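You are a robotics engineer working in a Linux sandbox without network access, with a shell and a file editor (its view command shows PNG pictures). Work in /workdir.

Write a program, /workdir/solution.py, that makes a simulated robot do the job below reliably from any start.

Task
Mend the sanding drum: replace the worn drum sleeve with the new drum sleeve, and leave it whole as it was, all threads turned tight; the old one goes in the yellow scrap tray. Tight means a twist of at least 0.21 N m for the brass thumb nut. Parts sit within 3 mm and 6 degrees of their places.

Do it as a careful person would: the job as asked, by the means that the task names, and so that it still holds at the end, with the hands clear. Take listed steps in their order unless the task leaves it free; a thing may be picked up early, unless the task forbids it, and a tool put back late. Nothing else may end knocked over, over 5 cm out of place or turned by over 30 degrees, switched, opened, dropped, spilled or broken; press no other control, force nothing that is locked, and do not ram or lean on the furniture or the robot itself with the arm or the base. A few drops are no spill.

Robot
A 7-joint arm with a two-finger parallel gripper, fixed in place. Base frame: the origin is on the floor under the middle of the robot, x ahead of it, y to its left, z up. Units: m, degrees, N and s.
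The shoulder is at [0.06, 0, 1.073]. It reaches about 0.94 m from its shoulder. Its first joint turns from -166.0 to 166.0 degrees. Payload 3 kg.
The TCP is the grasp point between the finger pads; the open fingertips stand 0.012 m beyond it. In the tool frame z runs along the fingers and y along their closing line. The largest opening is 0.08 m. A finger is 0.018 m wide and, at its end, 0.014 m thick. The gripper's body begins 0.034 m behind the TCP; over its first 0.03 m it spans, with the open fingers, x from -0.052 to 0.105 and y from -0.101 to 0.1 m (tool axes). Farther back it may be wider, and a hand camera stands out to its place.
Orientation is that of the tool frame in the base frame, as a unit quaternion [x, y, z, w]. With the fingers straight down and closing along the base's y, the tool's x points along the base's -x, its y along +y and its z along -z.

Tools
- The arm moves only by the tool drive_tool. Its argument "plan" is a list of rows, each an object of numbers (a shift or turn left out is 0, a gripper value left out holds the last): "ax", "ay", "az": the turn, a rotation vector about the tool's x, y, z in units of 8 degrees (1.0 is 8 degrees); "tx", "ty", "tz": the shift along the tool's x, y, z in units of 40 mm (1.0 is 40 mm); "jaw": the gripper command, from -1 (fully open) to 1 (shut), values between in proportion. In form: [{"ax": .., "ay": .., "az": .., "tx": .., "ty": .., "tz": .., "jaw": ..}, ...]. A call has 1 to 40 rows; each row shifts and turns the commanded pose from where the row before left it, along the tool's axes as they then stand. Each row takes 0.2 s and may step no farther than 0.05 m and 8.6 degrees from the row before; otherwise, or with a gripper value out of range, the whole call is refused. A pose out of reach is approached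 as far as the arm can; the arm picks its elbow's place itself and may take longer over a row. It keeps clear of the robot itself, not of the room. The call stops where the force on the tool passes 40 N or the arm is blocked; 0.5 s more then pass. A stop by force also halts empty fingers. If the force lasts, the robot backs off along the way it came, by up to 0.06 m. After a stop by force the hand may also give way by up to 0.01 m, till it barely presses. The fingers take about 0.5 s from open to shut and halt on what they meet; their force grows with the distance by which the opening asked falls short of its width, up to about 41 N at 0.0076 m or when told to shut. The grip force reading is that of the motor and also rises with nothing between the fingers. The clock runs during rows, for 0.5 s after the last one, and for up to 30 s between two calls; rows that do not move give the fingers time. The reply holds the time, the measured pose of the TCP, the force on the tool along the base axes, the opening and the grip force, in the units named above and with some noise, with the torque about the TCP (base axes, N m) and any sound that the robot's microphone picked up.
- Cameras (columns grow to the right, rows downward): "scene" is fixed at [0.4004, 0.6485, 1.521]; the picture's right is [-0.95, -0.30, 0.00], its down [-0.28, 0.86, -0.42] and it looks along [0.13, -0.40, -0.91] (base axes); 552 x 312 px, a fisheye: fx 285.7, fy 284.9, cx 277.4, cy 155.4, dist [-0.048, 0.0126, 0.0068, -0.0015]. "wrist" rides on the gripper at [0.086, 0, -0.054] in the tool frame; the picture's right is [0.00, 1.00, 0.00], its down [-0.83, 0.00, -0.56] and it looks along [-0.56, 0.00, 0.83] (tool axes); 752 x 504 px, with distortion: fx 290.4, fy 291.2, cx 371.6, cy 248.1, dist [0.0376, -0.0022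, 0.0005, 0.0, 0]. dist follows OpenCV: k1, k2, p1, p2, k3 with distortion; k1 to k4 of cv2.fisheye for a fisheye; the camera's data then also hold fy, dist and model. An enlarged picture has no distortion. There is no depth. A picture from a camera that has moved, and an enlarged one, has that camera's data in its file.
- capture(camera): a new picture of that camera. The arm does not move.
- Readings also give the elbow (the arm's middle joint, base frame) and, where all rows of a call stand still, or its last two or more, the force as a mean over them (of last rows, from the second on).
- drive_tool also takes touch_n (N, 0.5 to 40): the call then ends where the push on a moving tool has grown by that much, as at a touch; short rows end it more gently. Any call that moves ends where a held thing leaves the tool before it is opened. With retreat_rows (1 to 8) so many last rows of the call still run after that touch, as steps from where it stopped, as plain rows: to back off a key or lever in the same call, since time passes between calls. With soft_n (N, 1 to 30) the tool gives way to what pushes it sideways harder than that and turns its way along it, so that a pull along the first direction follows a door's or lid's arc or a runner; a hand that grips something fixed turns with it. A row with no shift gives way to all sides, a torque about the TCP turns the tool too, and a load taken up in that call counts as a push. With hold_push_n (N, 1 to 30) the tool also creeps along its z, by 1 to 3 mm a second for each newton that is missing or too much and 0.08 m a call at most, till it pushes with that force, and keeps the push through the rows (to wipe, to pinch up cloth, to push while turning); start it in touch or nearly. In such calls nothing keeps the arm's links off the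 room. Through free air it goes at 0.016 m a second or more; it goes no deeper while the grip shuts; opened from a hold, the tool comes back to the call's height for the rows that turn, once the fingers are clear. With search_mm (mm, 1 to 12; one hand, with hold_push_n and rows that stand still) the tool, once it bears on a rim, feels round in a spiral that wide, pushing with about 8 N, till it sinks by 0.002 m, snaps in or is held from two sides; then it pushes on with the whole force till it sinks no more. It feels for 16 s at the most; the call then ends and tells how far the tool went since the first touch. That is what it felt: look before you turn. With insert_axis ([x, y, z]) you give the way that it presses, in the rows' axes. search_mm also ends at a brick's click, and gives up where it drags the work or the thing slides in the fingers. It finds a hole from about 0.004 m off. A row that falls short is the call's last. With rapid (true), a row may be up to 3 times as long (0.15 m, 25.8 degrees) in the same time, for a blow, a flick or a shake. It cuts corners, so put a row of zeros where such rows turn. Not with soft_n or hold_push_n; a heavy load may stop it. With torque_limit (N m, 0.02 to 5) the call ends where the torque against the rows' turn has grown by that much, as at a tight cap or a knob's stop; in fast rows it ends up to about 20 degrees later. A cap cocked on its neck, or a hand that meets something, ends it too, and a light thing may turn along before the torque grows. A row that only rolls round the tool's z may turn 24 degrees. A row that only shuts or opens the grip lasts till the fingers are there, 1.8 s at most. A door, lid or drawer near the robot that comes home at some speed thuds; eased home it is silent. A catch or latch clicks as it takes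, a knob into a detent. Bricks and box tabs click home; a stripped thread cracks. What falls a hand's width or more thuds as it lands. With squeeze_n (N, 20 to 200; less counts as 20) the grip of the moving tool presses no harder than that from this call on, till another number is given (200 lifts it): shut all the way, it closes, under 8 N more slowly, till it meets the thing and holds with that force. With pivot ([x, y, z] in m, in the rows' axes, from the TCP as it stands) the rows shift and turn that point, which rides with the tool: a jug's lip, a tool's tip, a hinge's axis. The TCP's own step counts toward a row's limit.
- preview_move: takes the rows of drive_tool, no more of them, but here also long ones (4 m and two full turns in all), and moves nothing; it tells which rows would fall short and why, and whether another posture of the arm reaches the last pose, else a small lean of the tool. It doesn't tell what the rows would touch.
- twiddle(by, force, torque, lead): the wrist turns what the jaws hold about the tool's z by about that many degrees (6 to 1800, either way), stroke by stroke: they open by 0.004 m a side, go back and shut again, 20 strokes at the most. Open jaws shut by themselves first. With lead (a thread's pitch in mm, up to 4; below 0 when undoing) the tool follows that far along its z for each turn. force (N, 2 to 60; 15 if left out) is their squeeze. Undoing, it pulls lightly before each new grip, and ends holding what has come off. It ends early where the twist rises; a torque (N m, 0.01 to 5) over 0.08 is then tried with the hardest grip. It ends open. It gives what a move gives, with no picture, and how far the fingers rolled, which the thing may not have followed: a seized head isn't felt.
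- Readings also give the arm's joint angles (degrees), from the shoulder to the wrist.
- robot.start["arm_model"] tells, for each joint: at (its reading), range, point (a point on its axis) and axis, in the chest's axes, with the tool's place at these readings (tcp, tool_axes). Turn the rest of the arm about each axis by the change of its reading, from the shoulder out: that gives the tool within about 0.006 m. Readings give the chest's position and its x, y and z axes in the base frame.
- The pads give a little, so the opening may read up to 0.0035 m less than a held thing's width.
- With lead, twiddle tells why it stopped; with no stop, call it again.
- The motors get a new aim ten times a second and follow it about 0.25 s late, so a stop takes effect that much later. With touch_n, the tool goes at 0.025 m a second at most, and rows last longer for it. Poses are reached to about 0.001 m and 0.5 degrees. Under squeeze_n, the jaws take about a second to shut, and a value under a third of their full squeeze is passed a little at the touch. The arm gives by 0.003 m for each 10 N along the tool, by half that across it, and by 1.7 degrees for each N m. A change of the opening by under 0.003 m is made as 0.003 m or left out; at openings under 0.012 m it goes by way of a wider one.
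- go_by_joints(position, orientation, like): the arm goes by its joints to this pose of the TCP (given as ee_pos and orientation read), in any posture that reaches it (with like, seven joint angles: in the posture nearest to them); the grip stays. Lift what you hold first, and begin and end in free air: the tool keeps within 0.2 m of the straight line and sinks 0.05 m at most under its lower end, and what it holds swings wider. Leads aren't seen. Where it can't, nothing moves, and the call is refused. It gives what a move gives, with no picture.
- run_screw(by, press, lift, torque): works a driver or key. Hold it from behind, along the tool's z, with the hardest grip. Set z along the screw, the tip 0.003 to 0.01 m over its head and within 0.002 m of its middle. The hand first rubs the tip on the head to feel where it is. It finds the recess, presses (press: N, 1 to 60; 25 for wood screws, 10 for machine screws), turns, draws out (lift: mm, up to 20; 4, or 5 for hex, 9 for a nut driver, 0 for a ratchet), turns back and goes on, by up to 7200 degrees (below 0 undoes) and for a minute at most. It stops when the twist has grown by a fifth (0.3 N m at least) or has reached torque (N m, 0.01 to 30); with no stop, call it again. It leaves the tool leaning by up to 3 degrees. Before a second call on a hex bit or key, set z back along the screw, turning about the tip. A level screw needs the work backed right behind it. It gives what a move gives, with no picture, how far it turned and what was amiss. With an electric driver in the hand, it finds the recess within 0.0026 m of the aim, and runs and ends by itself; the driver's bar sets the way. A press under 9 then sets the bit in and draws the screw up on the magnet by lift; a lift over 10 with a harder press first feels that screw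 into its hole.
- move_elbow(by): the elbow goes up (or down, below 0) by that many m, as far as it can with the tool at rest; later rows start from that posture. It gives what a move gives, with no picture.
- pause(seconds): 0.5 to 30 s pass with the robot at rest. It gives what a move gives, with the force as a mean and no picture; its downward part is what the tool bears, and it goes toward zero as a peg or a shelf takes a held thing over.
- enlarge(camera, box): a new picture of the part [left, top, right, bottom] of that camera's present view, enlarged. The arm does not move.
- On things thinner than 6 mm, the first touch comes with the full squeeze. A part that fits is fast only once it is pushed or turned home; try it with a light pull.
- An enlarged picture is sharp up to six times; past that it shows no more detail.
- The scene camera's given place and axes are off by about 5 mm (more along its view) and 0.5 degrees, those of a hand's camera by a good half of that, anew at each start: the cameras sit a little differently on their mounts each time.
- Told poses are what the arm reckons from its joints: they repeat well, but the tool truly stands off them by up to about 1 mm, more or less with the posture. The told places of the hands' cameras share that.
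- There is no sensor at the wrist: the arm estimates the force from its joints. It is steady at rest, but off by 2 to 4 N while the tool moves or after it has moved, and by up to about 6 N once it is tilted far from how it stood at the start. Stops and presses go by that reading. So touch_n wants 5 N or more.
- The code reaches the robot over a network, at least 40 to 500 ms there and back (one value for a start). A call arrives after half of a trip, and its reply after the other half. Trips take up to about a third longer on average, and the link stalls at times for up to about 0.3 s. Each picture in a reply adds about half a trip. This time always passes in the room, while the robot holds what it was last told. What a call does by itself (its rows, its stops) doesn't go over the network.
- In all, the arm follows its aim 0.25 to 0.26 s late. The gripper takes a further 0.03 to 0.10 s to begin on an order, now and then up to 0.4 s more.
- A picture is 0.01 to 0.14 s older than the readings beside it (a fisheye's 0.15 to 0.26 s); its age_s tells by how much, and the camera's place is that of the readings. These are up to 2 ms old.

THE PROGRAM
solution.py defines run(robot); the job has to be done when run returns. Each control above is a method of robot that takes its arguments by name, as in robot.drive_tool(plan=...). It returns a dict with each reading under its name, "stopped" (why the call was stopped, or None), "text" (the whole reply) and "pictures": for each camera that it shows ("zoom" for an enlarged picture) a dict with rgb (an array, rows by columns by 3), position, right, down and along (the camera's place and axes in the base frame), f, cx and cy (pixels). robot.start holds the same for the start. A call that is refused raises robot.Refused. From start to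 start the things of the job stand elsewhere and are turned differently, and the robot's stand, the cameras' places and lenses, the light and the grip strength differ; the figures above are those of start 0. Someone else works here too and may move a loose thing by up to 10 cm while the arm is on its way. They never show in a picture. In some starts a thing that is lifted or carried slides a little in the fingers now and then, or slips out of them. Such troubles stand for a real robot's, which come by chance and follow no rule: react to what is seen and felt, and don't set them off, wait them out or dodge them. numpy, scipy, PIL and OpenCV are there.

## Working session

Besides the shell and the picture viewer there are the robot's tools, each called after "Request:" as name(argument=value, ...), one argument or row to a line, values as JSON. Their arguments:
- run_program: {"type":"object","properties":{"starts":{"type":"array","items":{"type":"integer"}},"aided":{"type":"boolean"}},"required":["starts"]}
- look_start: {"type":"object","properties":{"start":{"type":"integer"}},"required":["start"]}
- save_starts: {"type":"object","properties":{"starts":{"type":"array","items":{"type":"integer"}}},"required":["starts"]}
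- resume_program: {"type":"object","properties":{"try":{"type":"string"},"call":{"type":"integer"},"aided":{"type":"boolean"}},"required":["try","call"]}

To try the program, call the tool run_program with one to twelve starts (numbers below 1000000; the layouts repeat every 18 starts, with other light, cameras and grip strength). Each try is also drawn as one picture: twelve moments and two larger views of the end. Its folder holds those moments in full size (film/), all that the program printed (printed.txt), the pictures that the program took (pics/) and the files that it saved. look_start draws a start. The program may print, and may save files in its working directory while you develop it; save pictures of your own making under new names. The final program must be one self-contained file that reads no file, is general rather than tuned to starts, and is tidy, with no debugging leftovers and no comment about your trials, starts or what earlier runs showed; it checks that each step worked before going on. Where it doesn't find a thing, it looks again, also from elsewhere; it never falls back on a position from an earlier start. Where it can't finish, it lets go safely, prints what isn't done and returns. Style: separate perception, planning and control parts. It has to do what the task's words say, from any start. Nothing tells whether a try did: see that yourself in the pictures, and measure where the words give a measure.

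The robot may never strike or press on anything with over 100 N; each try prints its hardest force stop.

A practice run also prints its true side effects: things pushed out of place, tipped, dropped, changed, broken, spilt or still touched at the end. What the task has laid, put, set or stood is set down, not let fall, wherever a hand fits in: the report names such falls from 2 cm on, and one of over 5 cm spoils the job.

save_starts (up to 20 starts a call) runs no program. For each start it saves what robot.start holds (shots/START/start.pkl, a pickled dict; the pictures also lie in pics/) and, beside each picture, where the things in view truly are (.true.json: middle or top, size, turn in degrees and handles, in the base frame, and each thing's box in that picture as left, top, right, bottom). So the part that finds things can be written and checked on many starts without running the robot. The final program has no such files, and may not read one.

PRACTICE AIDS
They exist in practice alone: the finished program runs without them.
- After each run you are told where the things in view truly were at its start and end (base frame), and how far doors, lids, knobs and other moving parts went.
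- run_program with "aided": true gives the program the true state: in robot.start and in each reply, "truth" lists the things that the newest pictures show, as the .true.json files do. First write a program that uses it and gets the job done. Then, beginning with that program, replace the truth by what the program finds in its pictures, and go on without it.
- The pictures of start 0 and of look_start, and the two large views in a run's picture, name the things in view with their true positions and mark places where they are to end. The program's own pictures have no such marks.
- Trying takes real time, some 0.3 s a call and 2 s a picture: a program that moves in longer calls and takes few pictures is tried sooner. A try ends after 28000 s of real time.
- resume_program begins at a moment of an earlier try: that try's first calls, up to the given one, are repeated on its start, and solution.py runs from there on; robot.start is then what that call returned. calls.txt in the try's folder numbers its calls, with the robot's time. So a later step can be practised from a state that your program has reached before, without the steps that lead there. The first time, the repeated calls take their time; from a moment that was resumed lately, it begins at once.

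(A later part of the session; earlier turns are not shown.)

View /workdir/work/wrist0.png

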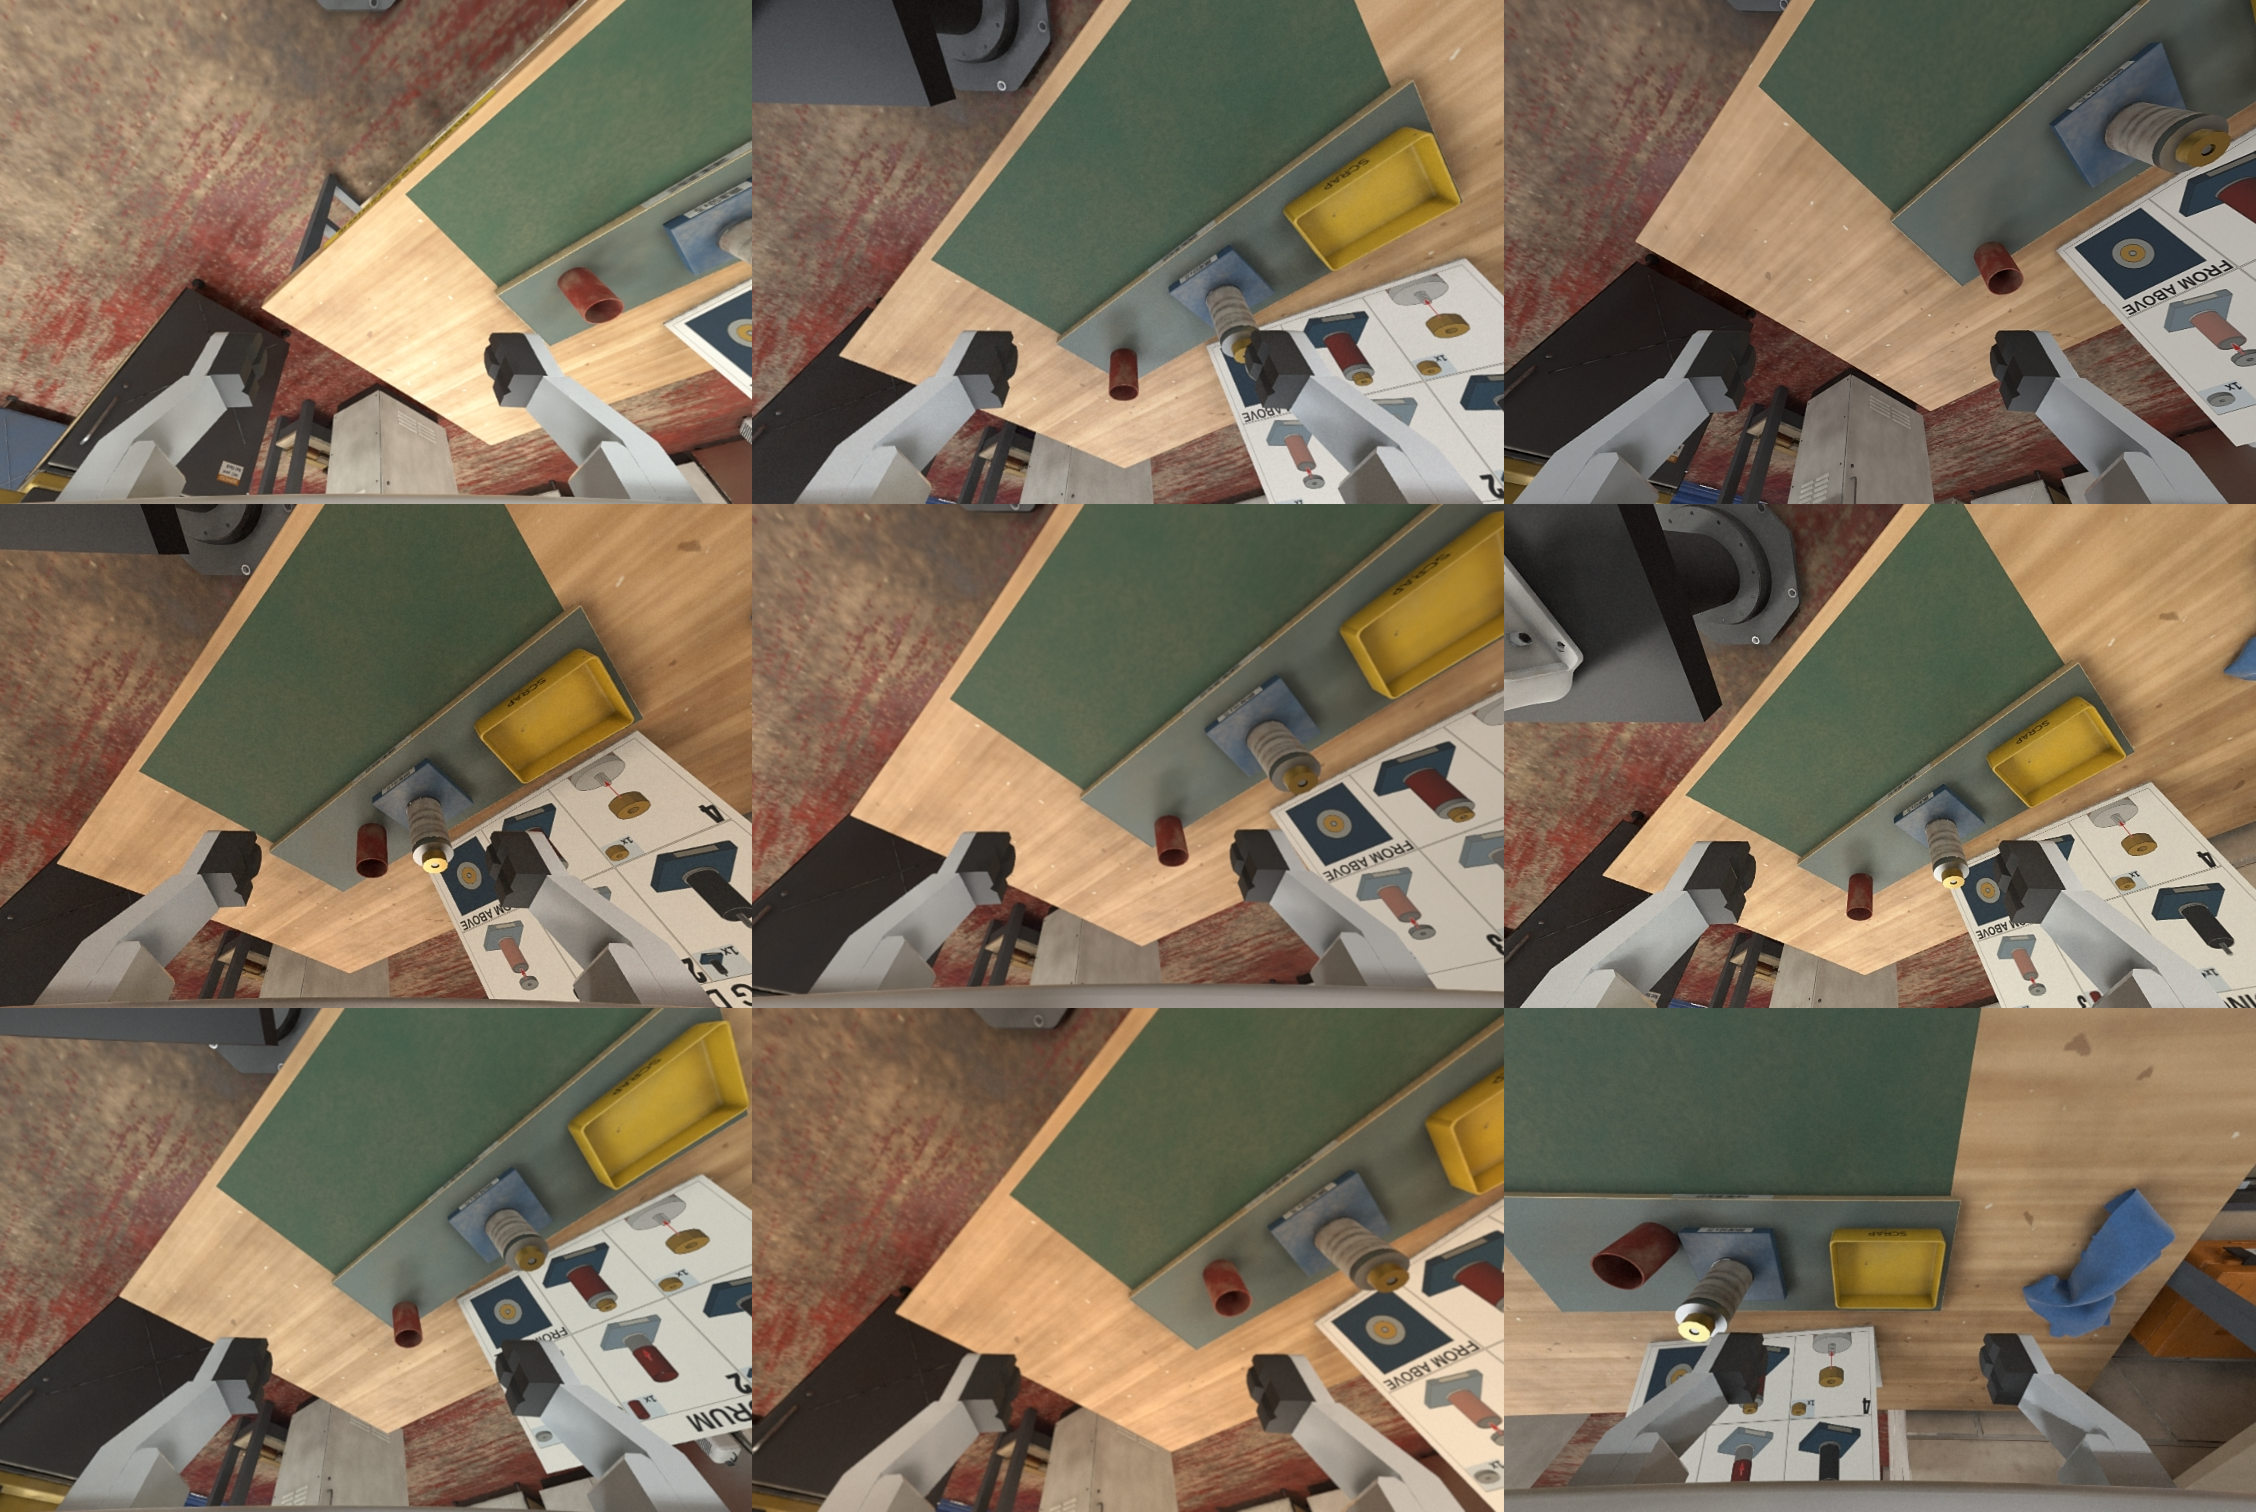

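```bash
cd /workdir; python3 -c "
import json,pickle,numpy as np
for i in range(18):
    d=pickle.load(open(f'shots/{i}/start.pkl','rb'))
    w=d['pictures']['wrist']
    from scipy.spatial.transform import Rotation as R
    r=R.from_quat(d['orientation']).as_matrix()
    print(i,np.round(r.T@(w['position']-d['ee_pos']),4),np.round(r.T@w['along'],3),np.round(r.T@w['right'],3),w['f'],w['fy'],w['cx'],w['cy'],w['dist'],d['orientation'], d['joint angles'])
"; python3 -c "import cv2,scipy,numpy,PIL;print(cv2.__version__,scipy.__version__,numpy.__version__,PIL.__version__)"; python3 -c "import matplotlib; print(matplotlib.__version__)"
```

```text
0 [ 0.0857 -0.0008 -0.0545] [-0.562 -0.     0.827] [0. 1. 0.] 290.4 291.2 371.6 248.1 [ 0.0376 -0.0022  0.0005  0.      0.    ] [0.0, 1.0, 0.0, 0.0] [8.0, -38.4, -0.1, 151.1, -0.1, 67.4, 8.0]
1 [ 0.086  -0.0007 -0.0543] [-0.562 -0.     0.827] [0.001 1.    0.   ] 290.4 291.2 371.6 248.1 [ 0.0376 -0.0022  0.0005  0.      0.    ] [0.002, 1.0, 0.0, -0.001] [73.5, -14.5, 0.5, 135.4, 0.3, 59.1, 74.0]
2 [ 0.087  -0.     -0.0547] [-0.563  0.001  0.826] [-0.002  1.    -0.002] 290.4 291.2 371.6 248.1 [ 0.0376 -0.0022  0.0005  0.      0.    ] [-0.001, 1.0, 0.0, 0.0] [42.9, -17.7, 1.0, 129.6, 0.4, 68.1, 43.6]
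3 [ 0.0851 -0.0003 -0.0545] [-0.564  0.     0.826] [ 0.  1. -0.] 290.4 291.2 371.6 248.1 [ 0.0376 -0.0022  0.0005  0.      0.    ] [0.0, 1.0, 0.0, 0.0] [67.5, -11.5, 0.4, 131.9, 0.1, 59.6, 68.0]
4 [ 0.0873  0.0003 -0.0545] [-0.563  0.001  0.826] [ 0.  1. -0.] 290.4 291.2 371.6 248.1 [ 0.0376 -0.0022  0.0005  0.      0.    ] [-0.001, 1.0, 0.0, 0.0] [45.7, -11.0, 0.8, 128.2, 0.1, 62.8, 46.3]
5 [ 0.0864 -0.0005 -0.0547] [-0.563 -0.001  0.826] [-0.001  1.     0.001] 290.4 291.2 371.6 248.1 [ 0.0376 -0.0022  0.0005  0.      0.    ] [0.0, 1.0, 0.0, 0.0] [48.4, -17.1, 42.5, 128.8, 12.7, 64.5, 84.0]
6 [ 0.0867  0.0008 -0.0543] [-0.563 -0.001  0.827] [-0.001  1.     0.001] 290.4 291.2 371.6 248.1 [ 0.0376 -0.0022  0.0005  0.      0.    ] [0.0, 1.0, 0.0, -0.001] [0.6, -43.5, 47.0, 132.7, 30.6, 81.6, 33.6]
7 [ 0.0865 -0.0009 -0.0542] [-0.563  0.     0.827] [0.002 1.    0.001] 290.4 291.2 371.6 248.1 [ 0.0376 -0.0022  0.0005  0.      0.    ] [0.0, 1.0, -0.001, 0.0] [43.8, -19.7, 0.2, 135.8, 0.0, 64.0, 43.9]
8 [ 0.0868 -0.001  -0.0546] [-0.563  0.001  0.827] [0.002 1.    0.   ] 290.4 291.2 371.6 248.1 [ 0.0376 -0.0022  0.0005  0.      0.    ] [0.0, 1.0, 0.0, 0.0] [33.9, -9.8, 0.0, 133.0, 0.0, 56.8, 33.9]
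9 [ 0.0872 -0.0005 -0.0545] [-0.56   0.001  0.828] [ 0.001  1.    -0.001] 290.4 291.2 371.6 248.1 [ 0.0376 -0.0022  0.0005  0.      0.    ] [0.0, 1.0, 0.0, 0.0] [34.4, -18.0, 1.8, 141.1, 0.6, 56.9, 35.7]
10 [ 0.0865 -0.0009 -0.0543] [-0.563 -0.     0.827] [0.002 1.    0.001] 290.4 291.2 371.6 248.1 [ 0.0376 -0.0022  0.0005  0.      0.    ] [0.002, 1.0, 0.0, -0.001] [65.4, -7.3, -0.1, 131.0, 0.0, 56.3, 65.4]
11 [ 0.0854 -0.     -0.0547] [-0.563 -0.004  0.827] [-0.002  1.     0.003] 290.4 291.2 371.6 248.1 [ 0.0376 -0.0022  0.0005  0.      0.    ] [-0.001, 1.0, 0.0, 0.001] [70.2, -6.1, 0.6, 114.9, 0.0, 71.2, 70.8]
12 [ 0.0854  0.0003 -0.0545] [-0.563 -0.     0.826] [-0.  1.  0.] 290.4 291.2 371.6 248.1 [ 0.0376 -0.0022  0.0005  0.      0.    ] [0.0, 1.0, 0.0, 0.0] [33.9, -18.8, 1.8, 140.2, 0.7, 58.5, 35.3]
13 [ 0.0866 -0.0011 -0.0546] [-0.562 -0.001  0.827] [0.001 1.    0.002] 290.4 291.2 371.6 248.1 [ 0.0376 -0.0022  0.0005  0.      0.    ] [0.0, 1.0, 0.0, 0.0] [-7.1, -23.8, -25.1, 130.3, -10.4, 71.8, -27.0]
14 [ 0.0865  0.0008 -0.0544] [-0.563 -0.001  0.827] [0.    1.    0.001] 290.4 291.2 371.6 248.1 [ 0.0376 -0.0022  0.0005  0.      0.    ] [0.0, 1.0, 0.0, 0.0] [78.8, -26.5, 1.5, 144.3, 0.7, 62.2, 79.7]
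15 [ 0.0859  0.0014 -0.0545] [-0.562 -0.     0.827] [-0.  1.  0.] 290.4 291.2 371.6 248.1 [ 0.0376 -0.0022  0.0005  0.      0.    ] [0.0, 1.0, 0.0, 0.0] [47.9, -17.0, 0.2, 139.3, 0.1, 57.7, 48.0]
16 [ 0.0872 -0.0006 -0.054 ] [-0.565  0.002  0.825] [ 0.     1.    -0.002] 290.4 291.2 371.6 248.1 [ 0.0376 -0.0022  0.0005  0.      0.    ] [0.0, 1.0, -0.001, 0.0] [26.3, -16.3, 71.0, 126.2, 17.7, 60.6, 87.5]
17 [ 0.0855  0.0006 -0.0545] [-0.562 -0.001  0.827] [0.    1.    0.001] 290.4 291.2 371.6 248.1 [ 0.0376 -0.0022  0.0005  0.      0.    ] [0.0, 1.0, 0.0, 0.0] [48.2, -18.8, 42.0, 123.7, 13.2, 71.0, 84.3]
4.12.0 1.16.1 2.3.5 12.3.0Traceback (most recent call last):
  File "<string>", line 1, in <module>
    import matplotlib; print(matplotlib.__version__)
    ^^^^^^^^^^^^^^^^^
ModuleNotFoundError: No module named 'matplotlib'
```

```bash
cd /workdir; mkdir -p dev; cat > dev/lib0.py <<'EOF'
import numpy as np, cv2, pickle
from scipy.spatial.transform import Rotation as Rot

def down(yaw_deg, pitch_deg=0.0):
    """fingers down; yaw = direction the camera looks along (tool -x)"""
    return Rot.from_euler('z', yaw_deg, degrees=True) * Rot.from_quat([0, 1, 0, 0]) * Rot.from_euler('y', pitch_deg, degrees=True)

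class Arm:
    def __init__(s, robot):
        s.r = robot; s.last = robot.start; s.log=[]
    def call(s, name, **kw):
        o = getattr(s.r, name)(**kw)
        if 'ee_pos' in o: s.last = o
        return o
    @property
    def p(s): return np.array(s.last['ee_pos'])
    @property
    def R(s): return Rot.from_quat(s.last['orientation'])
    def rows(s, p, R, step=0.04, ang=8.0, p0=None, R0=None):
        p0 = s.p if p0 is None else p0; R0 = s.R if R0 is None else R0
        rv = (R0.inv()*R).as_rotvec()
        n = int(max(1, np.ceil(np.linalg.norm(p-p0)/step), np.ceil(np.degrees(np.linalg.norm(rv))/ang)))
        out=[]; Rk=R0
        for k in range(n):
            t = Rk.inv().apply((p-p0)/n)/0.04
            a = np.degrees(rv/n)/8
            out.append(dict(tx=t[0],ty=t[1],tz=t[2],ax=a[0],ay=a[1],az=a[2]))
            Rk = Rk*Rot.from_rotvec(rv/n)
        return [{k:float(v) for k,v in r.items()} for r in out]
    def move(s, p, R=None, step=0.04, ang=8.0, jaw=None, **kw):
        R = s.R if R is None else R
        rows = s.rows(np.array(p,float), R, step, ang)
        if jaw is not None: rows[0]['jaw']=jaw
        for i in range(0,len(rows),40):
            o = s.call('drive_tool', plan=rows[i:i+40], **kw)
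            if o['stopped']: break
        print('move ->', np.round(p,4), 'got', s.p, 'rot err', np.round(np.degrees((R.inv()*s.R).as_rotvec()),2), 'F',o['wrist_force'],'w',o['gripper_width'],'stop',o['stopped'], 'q', o['joint angles'], 't',o['clock'])
        return o
def truth(o):
    return {t['name']:t for t in o.get('truth',[])}
EOF
cat > dev/e1.py <<'EOF'
def run(robot):
    a = Arm(robot)
    print(robot.start.keys())
    print(robot.start['truth'])
    c = np.array([0.534,0.562,0.888])
    R = down(45)
    o=a.move([0.45,0.40,1.09], R)
    print(o.keys()); print(o['text']); print({k:{kk:vv for kk,vv in v.items() if kk!='rgb'} for k,v in o['pictures'].items()})
    o=a.move(c+[0,0,0.12], R)
    o=a.call('capture',camera='wrist'); print(o.keys()); print(o['text'])
    o=a.move(c+[0,0,0.03], R)
    o=a.call('enlarge',camera='wrist',box=[250,130,500,400]); print(o['text']); print({k:{kk:(vv if kk!='rgb' else vv.shape) for kk,vv in v.items() } for k,v in o['pictures'].items()})
    # look at the card
    o=a.move(c+[-0.1,-0.1,0.16], down(45,-25))
    o=a.call('capture',camera='wrist')
    o=a.call('enlarge',camera='wrist',box=[180,100,570,380])
    o=a.move(c+[-0.06,-0.06,0.0]+[-0.04,-0.04,0], down(45,0))
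    o=a.call('capture',camera='wrist')
    o=a.call('enlarge',camera='wrist',box=[270,200,480,460])
    n=np.array([0.643,0.395,0.831])
    o=a.move(c+[-0.1,-0.1,0.1], R)
    o=a.move(n+[0,0,0.1], R)
    o=a.move(n+[0,0,0.03], R)
    o=a.call('enlarge',camera='wrist',box=[220,100,530,400])
    o=a.move(n+[0,0,0.15], R)
EOF
cat dev/lib0.py dev/e1.py > solution.py
```

```text
(no output)
```

Request:
run_program(
  starts=[0],
  aided=true,
)

```text
start 0: the program ran to its end; ended at 19 s after 16 calls; force stops 0; side effects: none; picture: runs/003_start0/film.png
truly, at the start (base frame, m): new drum sleeve middle [0.643, 0.395, 0.794], turned 166.0 degrees; clamp washer middle [0.534, 0.562, 0.867], turned -45.0 degrees; brass thumb nut middle [0.534, 0.562, 0.88], turned -45.0 degrees; worn drum sleeve middle [0.534, 0.562, 0.825], turned -45.0 degrees; yellow scrap tray top [0.382, 0.714, 0.761], turned -45.0 degrees
truly, at the end (base frame, m): new drum sleeve middle [0.643, 0.395, 0.794], turned 166.0 degrees; clamp washer middle [0.534, 0.562, 0.867], turned -45.0 degrees; brass thumb nut middle [0.534, 0.562, 0.88], turned -45.0 degrees; worn drum sleeve middle [0.534, 0.562, 0.825], turned -45.0 degrees; yellow scrap tray top [0.382, 0.714, 0.761], turned -45.0 degrees; sanding drum middle [0.534, 0.562, 0.821], turned -45.0 degrees; sanding drum kit board middle [0.534, 0.562, 0.748], turned -45.0 degrees; sanding drum leaflet middle [0.644, 0.814, 0.873], turned -34.0 degrees
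None q [26.7, 1.2, 19.2, 114.4, -0.3, 64.5, 1.1] t 2.6
dict_keys(['stopped', 'text', 'clock', 'ee_pos', 'orientation', 'wrist_force', 'ft_torque', 'gripper_width', 'grip_force', 'joint angles', 'elbow', "joints allow a turn about the tool's z of", 'chest position', 'chest axes', 'truth', 'pictures'])
clock: 2.6
ee_pos: [0.4501, 0.4001, 1.0893]
orientation: [-0.382, 0.924, 0.001, -0.001]
wrist_force: [-1.1, -2.5, 0.0]
ft_torque: [0.42, -0.16, -0.05]
gripper_width: 0.08
grip_force: 0.1
joint angles: [26.7, 1.2, 19.2, 114.4, -0.3, 64.5, 1.1]
elbow: [0.1231, 0.062, 1.3869]
joints allow a turn about the tool's z of: [110.0, -210.0]
chest position: [-0.0001, -0.0001, 1.0731]
chest axes: [[1.0, 0.0001, 0.0], [-0.0001, 1.0, 0.0], [0.0, 0.0, 1.0]]
{}
move -> [0.534 0.562 1.008] got [0.5344 0.5624 1.0087] rot err [ 0.26 -0.02 -0.18] F [-0.7, 1.1, 0.1] w 0.08 stop None q [37.2, 39.2, 18.4, 72.2, -12.4, 70.5, 10.7] t 4.5
dict_keys(['stopped', 'text', 'taken', 'truth', 'pictures'])
taken
move -> [0.534 0.562 0.918] got [0.5338 0.562  0.9177] rot err [-0.19  0.17  0.08] F [0.0, -2.1, 0.1] w 0.08 stop None q [37.2, 44.0, 17.3, 77.7, -13.5, 60.3, 11.8] t 6.4
1.89 times; it has an f, cx and cy of its own
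{'zoom': {'position': array([0.4731, 0.5004, 0.9719]), 'right': array([-0.7065,  0.7077,  0.0028]), 'down': array([0.5875, 0.5843, 0.5599]), 'along': array([ 0.3946,  0.3972, -0.8285]), 'f': 547.5, 'cx': 369.6, 'cy': 220.8, 'age_s': 0.036, 'rgb': (503, 752, 3)}}
move -> [0.434 0.462 1.048] got [0.4336 0.4609 1.0476] rot err [ 0.11 -0.23  0.15] F [0.3, 0.0, -0.3] w 0.08 stop None q [29.4, 0.1, 21.6, 131.1, -6.5, 24.0, 11.5] t 8.9
move -> [0.434 0.462 0.888] got [0.4337 0.4625 0.8883] rot err [ 0.15 -0.06 -0.28] F [0.4, -0.4, 0.3] w 0.08 stop None q [31.8, 23.5, 19.8, 117.4, -12.2, 41.0, 14.0] t 11.4
move -> [0.434 0.462 0.988] got [0.4345 0.4613 0.9873] rot err [-0.11 -0.04  0.33] F [-1.6, 0.2, -0.4] w 0.08 stop None q [29.7, 14.0, 22.3, 114.4, -6.5, 52.8, 10.6] t 13.8
move -> [0.643 0.395 0.931] got [0.6431 0.3962 0.9303] rot err [-0.09  0.21 -0.39] F [-1.7, 0.6, -1.0] w 0.08 stop None q [22.1, 36.9, 15.1, 87.4, -10.6, 57.4, -5.3] t 16.0
move -> [0.643 0.395 0.861] got [0.6436 0.3952 0.8621] rot err [0.   0.   0.08] F [-1.9, -0.6, -0.4] w 0.08 stop None q [22.8, 42.4, 13.8, 88.7, -12.0, 50.3, -4.0] t 17.2
move -> [0.643 0.395 0.981] got [0.6419 0.3946 0.9799] rot err [-0.15  0.06  0.08] F [0.4, 0.9, 0.5] w 0.08 stop None q [21.9, 33.1, 15.5, 86.0, -9.4, 62.3, -5.5] t 19.1
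```

```bash
cd /workdir; ls -R runs/003_start0; cat runs/003_start0/calls.txt; head -c 2500 runs/003_start0/printed.txt
```

```text
runs/003_start0:
calls.txt
film
film.png
pics
printed.txt
solution.py

runs/003_start0/film:
00_0s.png
01_0s.png
02_6s.png
03_6s.png
04_6s.png
05_12s.png
06_12s.png
07_17s.png
08_17s.png
09_17s.png
10_19s.png
11_19s.png

runs/003_start0/pics:
000_scene.json
000_scene.png
000_wrist.json
000_wrist.png
003_wrist.json
003_wrist.png
006_zoom.json
006_zoom.png
008_wrist.json
008_wrist.png
009_zoom.json
009_zoom.png
011_wrist.json
011_wrist.png
013_zoom.json
013_zoom.png
018_zoom.json
018_zoom.png
1 2.6 s drive_tool
2 4.5 s drive_tool
3 4.8 s capture
4 6.4 s drive_tool
5 6.7 s enlarge
6 8.9 s drive_tool
7 9.2 s capture
8 9.6 s enlarge
9 11.4 s drive_tool
10 11.7 s capture
11 12.2 s enlarge
12 13.8 s drive_tool
13 16.0 s drive_tool
14 17.2 s drive_tool
15 17.5 s enlarge
16 19.1 s drive_tool
dict_keys(['stopped', 'text', 'clock', 'ee_pos', 'orientation', 'wrist_force', 'ft_torque', 'gripper_width', 'grip_force', 'joint angles', 'elbow', 'chest position', 'chest axes', 'truth', 'pictures', 'arm_model'])
[{'name': 'new drum sleeve', 'centre': [0.643, 0.395, 0.794], 'size': [0.054, 0.053, 0.074], 'yaw': 166.0, 'tilt': 0, 'foot_top_z': [0.757, 0.831]}, {'name': 'clamp washer', 'centre': [0.534, 0.562, 0.867], 'size': [0.055, 0.052, 0.009], 'yaw': -45.0, 'tilt': 0, 'foot_top_z': [0.863, 0.872]}, {'name': 'brass thumb nut', 'centre': [0.534, 0.562, 0.88], 'size': [0.033, 0.033, 0.016], 'yaw': -45.0, 'tilt': 0, 'foot_top_z': [0.872, 0.888]}, {'name': 'worn drum sleeve', 'centre': [0.534, 0.562, 0.825], 'size': [0.054, 0.053, 0.074], 'yaw': -45.0, 'tilt': 0, 'foot_top_z': [0.788, 0.862]}, {'name': 'yellow scrap tray', 'top': [0.382, 0.714, 0.761], 'size':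 [0.14, 0.11], 'yaw': -45.0}]
move -> [0.45 0.4  1.09] got [0.4501 0.4001 1.0893] rot err [-0.15  0.06  0.08] F [-1.1, -2.5, 0.0] w 0.08 stop None q [26.7, 1.2, 19.2, 114.4, -0.3, 64.5, 1.1] t 2.6
dict_keys(['stopped', 'text', 'clock', 'ee_pos', 'orientation', 'wrist_force', 'ft_torque', 'gripper_width', 'grip_force', 'joint angles', 'elbow', "joints allow a turn about the tool's z of", 'chest position', 'chest axes', 'truth', 'pictures'])
clock: 2.6
ee_pos: [0.4501, 0.4001, 1.0893]
orientation: [-0.382, 0.924, 0.001, -0.001]
wrist_force: [-1.1, -2.5, 0.0]
ft_torque: [0.42, -0.16, -0.05]
gripper_width: 0.08
grip_force: 0.1
joint angles: [26.7, 1.2, 19.2, 114.4, -0.3, 64.5, 1.1]
elbow: [0.1231, 0.062, 1.3869]
joints allow a turn about the tool's z of: [110.0, -210.0]
chest position: [-0.0001, -0.0001, 1.0731]
chest axes: [[1.0, 0.0001, 0.0], [-0.0001, 1.0, 0.0], [0.0, 0.0, 1.0]]
{}
move -> [0.534 0.562 1.008] got [0.5344 0.5624 1.0087] rot err [ 0.26 -0.02 -0.18] F [-0.7, 1.1, 0.1] w 0.08 stop None q [37.2, 39.2, 18.4, 72.2, -12.4, 70.5, 10.7] t 4.5
dict_keys(['stopped', 'text', 'taken', 'truth', 'pictures'])
taken
move -> [0.534 0.562 0.918] got [0.5338 0.562  0.9177] rot err [-0.19  0.17  0.08] F [0.0, -2.1, 0.1] w 0.08 stop None q [37.2, 44.0, 17.3, 77.7, -13.5, 60.3, 11.8] t 6.4
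1.89 times; it has an f, cx and cy of its own
{'zoom': {'position': array([0.4731, 0.5004, 0.9719]), 'right': array([-0.7065,  0.7077,  0.0028]), 'down': array([0.5875, 0.5843, 0.5599]), 'along': array([ 0.3946,  0.3972, -0.8285]), 'f': 547.5, 'cx': 369.6, 'cy': 220.8, 'age_s': 0.036, 'rgb': (503, 752, 3)}}
move -> [0.434 0
```

View /workdir/runs/003_start0/film.png

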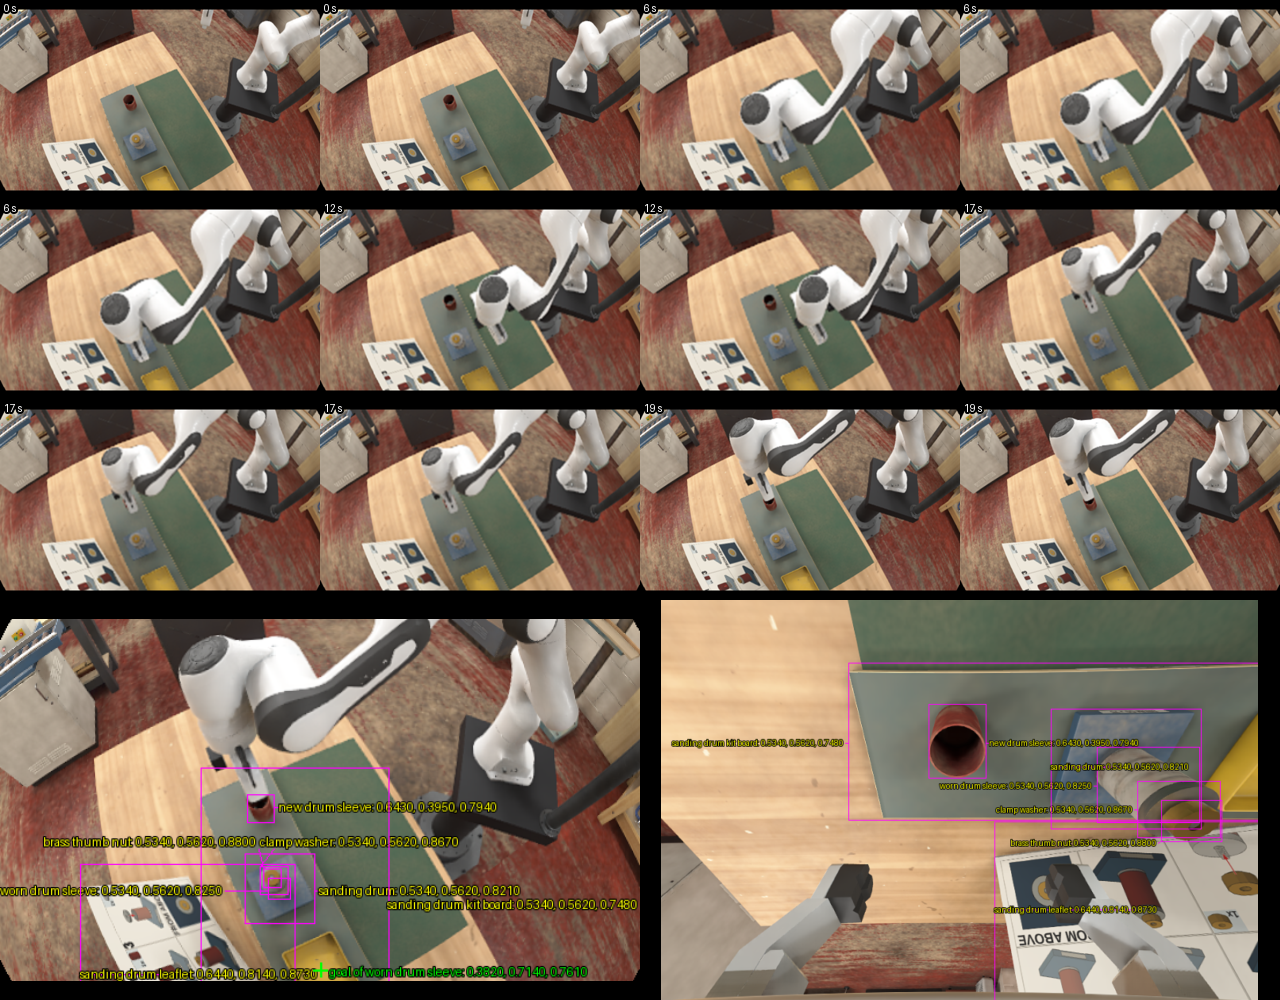

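View /workdir/runs/003_start0/pics/006_zoom.png

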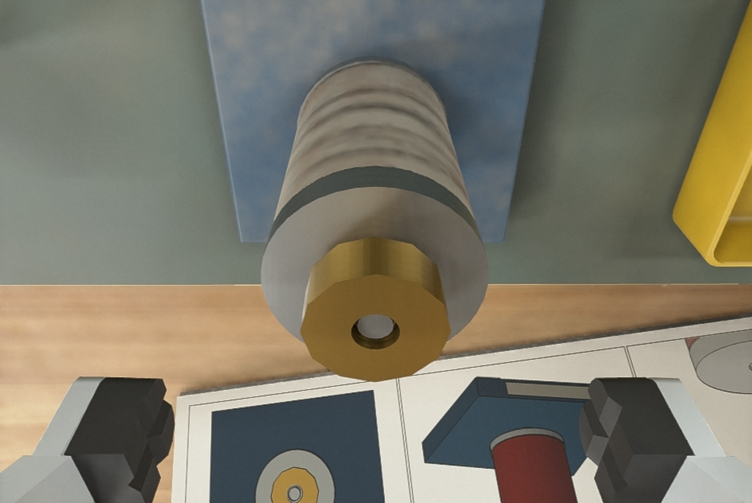

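View /workdir/runs/003_start0/pics/009_zoom.png

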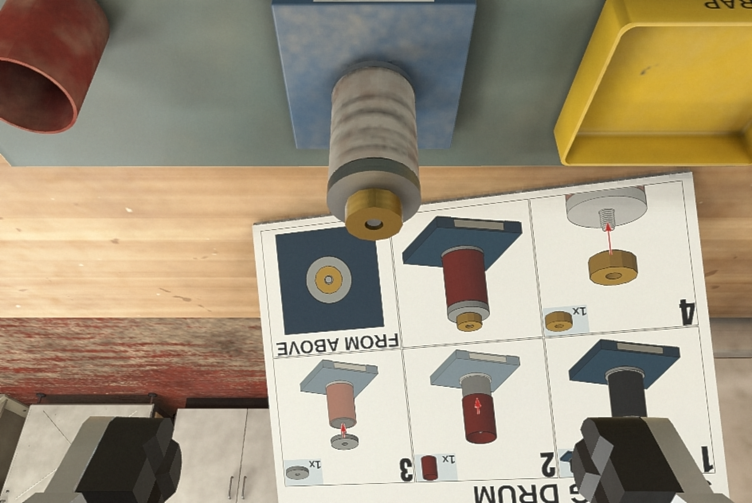

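View /workdir/runs/003_start0/pics/013_zoom.png

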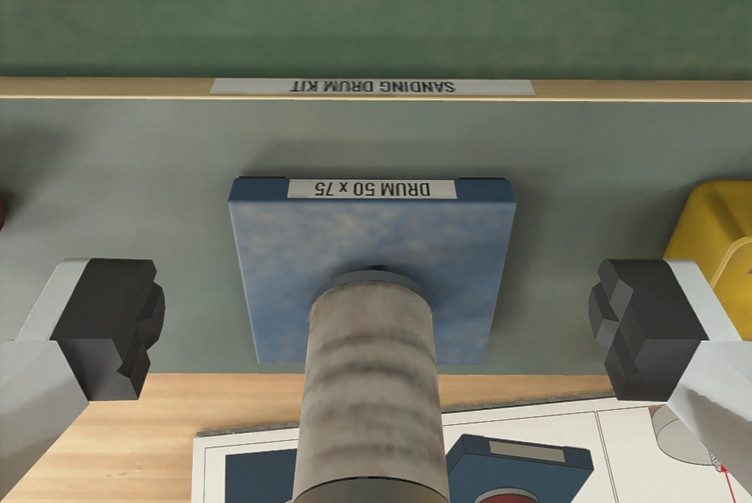

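View /workdir/runs/003_start0/pics/018_zoom.png

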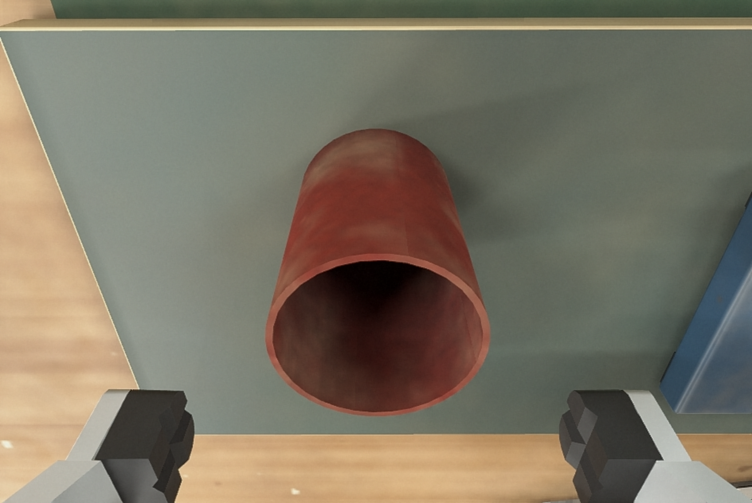

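View /workdir/runs/003_start0/pics/008_wrist.png

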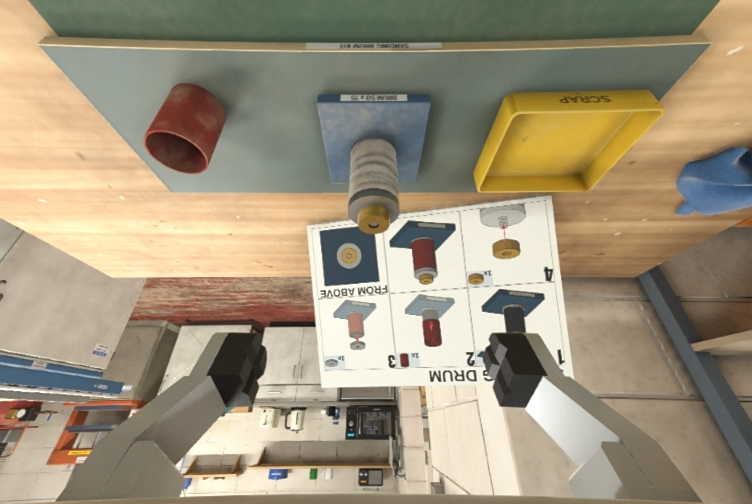

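```bash
cd /workdir; cat >> dev/lib0.py <<'EOF'
def show(tag,o):
    print(tag, '|', ' | '.join(l for l in o['text'].split('\n') if not l.startswith(('chest','elbow'))), '| stopped:', o['stopped'])
def tr(o,*names):
    for t in o.get('truth',[]):
        if any(n in t['name'] for n in names): print('   truth',t)
EOF
cat > dev/e2.py <<'EOF'
def run(robot):
    a = Arm(robot)
    c = np.array([0.534,0.562,0.888])
    R = down(45)
    o=a.move([0.45,0.40,1.09], R)
    o=a.move(c+[0,0,0.04], R, jaw=-0.3)
    o=a.move(c+[0,0,0.04], R)
    o=a.move([c[0],c[1],0.8865], R, step=0.01)
    o=a.move([c[0],c[1],0.8865], R, step=0.01)
    show('pause',a.call('pause',seconds=0.5))
    o=a.call('enlarge',camera='wrist',box=[250,230,500,400])
    o=a.call('drive_tool',plan=[dict(jaw=1)],squeeze_n=20); show('grip',o)
    show('pause',a.call('pause',seconds=0.5))
    o=a.call('enlarge',camera='wrist',box=[250,230,500,400])
    for i in range(3):
        o=a.call('twiddle',by=-1800,force=30,torque=1.0,lead=-1.25); show('twiddle',o)
        o=a.call('enlarge',camera='wrist',box=[250,230,500,400]); tr(o,'nut','washer')
        if a.last['gripper_width']<0.035: break
EOF
cat dev/lib0.py dev/e2.py > solution.py
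```

```text
(no output)
```

Request:
run_program(
  starts=[0],
  aided=true,
)

```text
start 0: the program ran to its end; ended at 241 s after 16 calls; force stops 0; side effects: none; picture: runs/004_start0/film.png
truly, at the start (base frame, m): new drum sleeve middle [0.643, 0.395, 0.794], turned 166.0 degrees; clamp washer middle [0.534, 0.562, 0.867], turned -45.0 degrees; brass thumb nut middle [0.534, 0.562, 0.88], turned -45.0 degrees; worn drum sleeve middle [0.534, 0.562, 0.825], turned -45.0 degrees; yellow scrap tray top [0.382, 0.714, 0.761], turned -45.0 degrees
truly, at the end (base frame, m): new drum sleeve middle [0.643, 0.395, 0.794], turned 166.0 degrees; clamp washer middle [0.532, 0.562, 0.867], turned -44.0 degrees; brass thumb nut middle [0.533, 0.562, 0.889], turned 169.0 degrees; worn drum sleeve middle [0.533, 0.562, 0.825], turned -44.0 degrees; yellow scrap tray top [0.382, 0.714, 0.761], turned -45.0 degrees; sanding drum middle [0.533, 0.562, 0.821], turned -44.0 degrees; sanding drum kit board middle [0.534, 0.562, 0.748], turned -45.0 degrees; yellow scrap tray middle [0.382, 0.714, 0.774], turned -45.0 degrees; sanding drum leaflet middle [0.644, 0.814, 0.873], turned -34.0 degrees
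pper_width: 0.0325 | grip_force: 19.6 | joint angles: [37.7, 46.3, 16.4, 78.3, -13.7, 57.3, 11.7] | joints allow a turn about the tool's z of: [120.0, -240.0] | stopped: None
pause | clock: 13.5 | ee_pos: [0.5342, 0.5622, 0.8873] | orientation: [-0.383, 0.924, 0.002, -0.001] | wrist_force: [-0.6, -0.5, 0.3] | mean force: [-0.26, -0.2, 0.24] | ft_torque: [0.16, -0.16, 0.01] | gripper_width: 0.0325 | grip_force: 19.3 | joint angles: [37.8, 46.3, 16.4, 78.3, -13.7, 57.3, 11.7] | stopped: None
twiddle | clock: 82.2 | ee_pos: [0.5334, 0.5615, 0.8909] | orientation: [0.74, 0.673, 0.0, 0.0] | wrist_force: [-1.3, -0.9, -0.6] | mean force: [-1.36, -0.86, -0.6] | ft_torque: [0.21, -0.12, 0.05] | gripper_width: 0.0508 | grip_force: 0.1 | joint angles: [19.2, 54.9, 44.8, 76.8, -39.7, 64.3, -195.9] | fingers rolled: -940.0 | strokes: 6 | stopped: None
   truth {'name': 'clamp washer', 'centre': [0.533, 0.562, 0.867], 'size': [0.055, 0.052, 0.009], 'yaw': -45.0, 'tilt': 0, 'foot_top_z': [0.863, 0.872]}
   truth {'name': 'brass thumb nut', 'centre': [0.533, 0.562, 0.884], 'size': [0.033, 0.033, 0.016], 'yaw': 174.0, 'tilt': 0, 'foot_top_z': [0.876, 0.892]}
twiddle | clock: 158.2 | ee_pos: [0.5331, 0.5622, 0.8937] | orientation: [0.74, 0.672, 0.002, 0.005] | wrist_force: [-1.5, -1.1, -1.9] | mean force: [-1.5, -1.13, -1.92] | ft_torque: [0.23, -0.26, -0.11] | gripper_width: 0.0508 | grip_force: 0.2 | joint angles: [20.0, 53.9, 43.6, 77.0, -39.0, 64.0, -195.9] | fingers rolled: -900.0 | strokes: 6 | stopped: None
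   truth {'name': 'clamp washer', 'centre': [0.533, 0.562, 0.867], 'size': [0.055, 0.052, 0.009], 'yaw': -45.0, 'tilt': 0, 'foot_top_z': [0.863, 0.872]}
   truth {'name': 'brass thumb nut', 'centre': [0.533, 0.562, 0.888], 'size': [0.033, 0.033, 0.016], 'yaw': -7.0, 'tilt': 0, 'foot_top_z': [0.88, 0.896]}
twiddle | clock: 240.3 | ee_pos: [0.5332, 0.5623, 0.8958] | orientation: [1.0, -0.006, 0.004, 0.002] | wrist_force: [-2.3, -2.2, -2.3] | mean force: [-2.43, -2.37, -2.35] | ft_torque: [0.3, -0.21, -0.14] | gripper_width: 0.0499 | grip_force: 0.1 | joint angles: [27.8, 48.8, 31.0, 78.0, -27.0, 60.4, -115.9] | fingers rolled: -635.0 | strokes: 8 | stopped: None
   truth {'name': 'clamp washer', 'centre': [0.532, 0.562, 0.867], 'size': [0.055, 0.052, 0.009], 'yaw': -44.0, 'tilt': 0, 'foot_top_z': [0.863, 0.872]}
   truth {'name': 'brass thumb nut', 'centre': [0.533, 0.562, 0.889], 'size': [0.033, 0.033, 0.016], 'yaw': 169.0, 'tilt': 0, 'foot_top_z': [0.881, 0.897]}
```

```bash
cd /workdir; cat runs/004_start0/calls.txt; head -c 2500 runs/004_start0/printed.txt; ls runs/004_start0/pics; cat > dev/mont.py <<'EOF'
import sys,cv2,numpy as np
out=sys.argv[1]; cols=int(sys.argv[2]); sc=float(sys.argv[3]); fs=sys.argv[4:]
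ims=[cv2.imread(f) for f in fs]
W=int(max(i.shape[1] for i in ims)*sc);H=int(max(i.shape[0] for i in ims)*sc)
t=[]
for f,i in zip(fs,ims):
    i=cv2.resize(i,None,fx=sc,fy=sc,interpolation=cv2.INTER_AREA)[:H,:W]; c=np.zeros((H,W,3),np.uint8); c[:i.shape[0],:i.shape[1]]=i
    cv2.putText(c,'/'.join(f.split('/')[-3:]).replace('pics/',''),(3,14),0,0.45,(255,255,0),1); t.append(c)
while len(t)%cols: t.append(np.zeros((H,W,3),np.uint8))
cv2.imwrite(out,np.vstack([np.hstack(t[r:r+cols]) for r in range(0,len(t),cols)]))
EOF
python3 dev/mont.py work/m.png 2 0.8 runs/004_start0/pics/*zoom.png
```

```text
1 2.6 s drive_tool
2 4.8 s drive_tool
3 5.8 s drive_tool
4 7.7 s drive_tool
5 8.7 s drive_tool
6 10.0 s pause
7 10.3 s enlarge
8 12.2 s drive_tool
9 13.5 s pause
10 13.8 s enlarge
11 82.2 s twiddle
12 82.5 s enlarge
13 158.2 s twiddle
14 158.5 s enlarge
15 240.3 s twiddle
16 240.6 s enlarge
move -> [0.45 0.4  1.09] got [0.4505 0.4008 1.0896] rot err [-0.11 -0.04 -0.18] F [-1.1, -2.3, -0.3] w 0.08 stop None q [26.7, 1.3, 19.1, 114.2, -0.3, 64.6, 0.9] t 2.6
move -> [0.534 0.562 0.928] got [0.5347 0.5609 0.9281] rot err [ 0.26 -0.02 -0.03] F [1.3, 0.9, -0.4] w 0.0521 stop None q [37.5, 43.1, 16.8, 77.6, -13.3, 61.2, 11.5] t 4.8
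move -> [0.534 0.562 0.928] got [0.5332 0.5616 0.9279] rot err [ 0.04 -0.11 -0.03] F [0.9, -0.3, -1.5] w 0.0521 stop None q [37.6, 43.0, 16.9, 77.9, -13.3, 60.9, 11.6] t 5.8
move -> [0.534  0.562  0.8865] got [0.5344 0.5621 0.8858] rot err [0.02 0.26 0.33] F [-0.7, -0.7, 0.8] w 0.0521 stop None q [38.0, 46.6, 16.2, 78.0, -13.8, 57.5, 12.1] t 7.7
move -> [0.534  0.562  0.8865] got [0.5347 0.5617 0.8871] rot err [-0.36 -0.03 -0.13] F [-0.2, -1.0, -0.1] w 0.0521 stop None q [37.6, 46.3, 16.5, 78.4, -13.6, 57.2, 11.5] t 8.7
pause | clock: 10.0 | ee_pos: [0.5341, 0.5623, 0.8873] | orientation: [-0.383, 0.924, 0.002, -0.001] | wrist_force: [-0.4, -0.2, 0.2] | mean force: [-0.4, -0.2, 0.13] | ft_torque: [0.13, -0.12, 0.01] | gripper_width: 0.0521 | grip_force: 0.0 | joint angles: [37.7, 46.3, 16.4, 78.3, -13.7, 57.3, 11.7] | stopped: None
grip | clock: 12.2 | ee_pos: [0.5342, 0.5622, 0.8873] | orientation: [-0.383, 0.924, 0.002, -0.001] | wrist_force: [-0.3, 0.1, 0.1] | mean force: [-0.34, -0.23, 0.14] | ft_torque: [0.09, -0.11, 0.07] | gripper_width: 0.0325 | grip_force: 19.6 | joint angles: [37.7, 46.3, 16.4, 78.3, -13.7, 57.3, 11.7] | joints allow a turn about the tool's z of: [120.0, -240.0] | stopped: None
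pause | clock: 13.5 | ee_pos: [0.5342, 0.5622, 0.8873] | orientation: [-0.383, 0.924, 0.002, -0.001] | wrist_force: [-0.6, -0.5, 0.3] | mean force: [-0.26, -0.2, 0.24] | ft_torque: [0.16, -0.16, 0.01] | gripper_width: 0.0325 | grip_force: 19.3 | joint angles: [37.8, 46.3, 16.4, 78.3, -13.7, 57.3, 11.7] | stopped: None
twiddle | clock: 82.2 | ee_pos: [0.5334, 0.5615, 0.8909] | orientation: [0.74, 0.673, 0.0, 0.0] | wrist_force: [-1.3, -0.9, -0.6] | mean force: [-1.36, -0.86, -0.6] | ft_torque: [0.21, -0.12, 0.05] | gripper_width: 0.0508 | grip_force: 0.1 | joint angles: [19.2, 54.9, 44.8, 76.8, -39.7, 64.3, -195.9] | fingers rolled: -940.0 | strokes: 6 | stopped: None
   truth {'name': 'clamp washer', 'centre': [0.533, 0.562, 0.867], 'size': [0.055, 0.052, 0.009], 'yaw': -45.0, 'tilt': 0, 'foot_top_z': [0.863, 0.872]}
   truth {'name': 'brass thumb nut', 'centre': [0.533, 0.562, 0.884], 'size': [0.033, 0.033, 0.016], 'yaw'000_scene.json
000_scene.png
000_wrist.json
000_wrist.png
008_zoom.json
008_zoom.png
012_zoom.json
012_zoom.png
015_zoom.json
015_zoom.png
018_zoom.json
018_zoom.png
021_zoom.json
021_zoom.png
```

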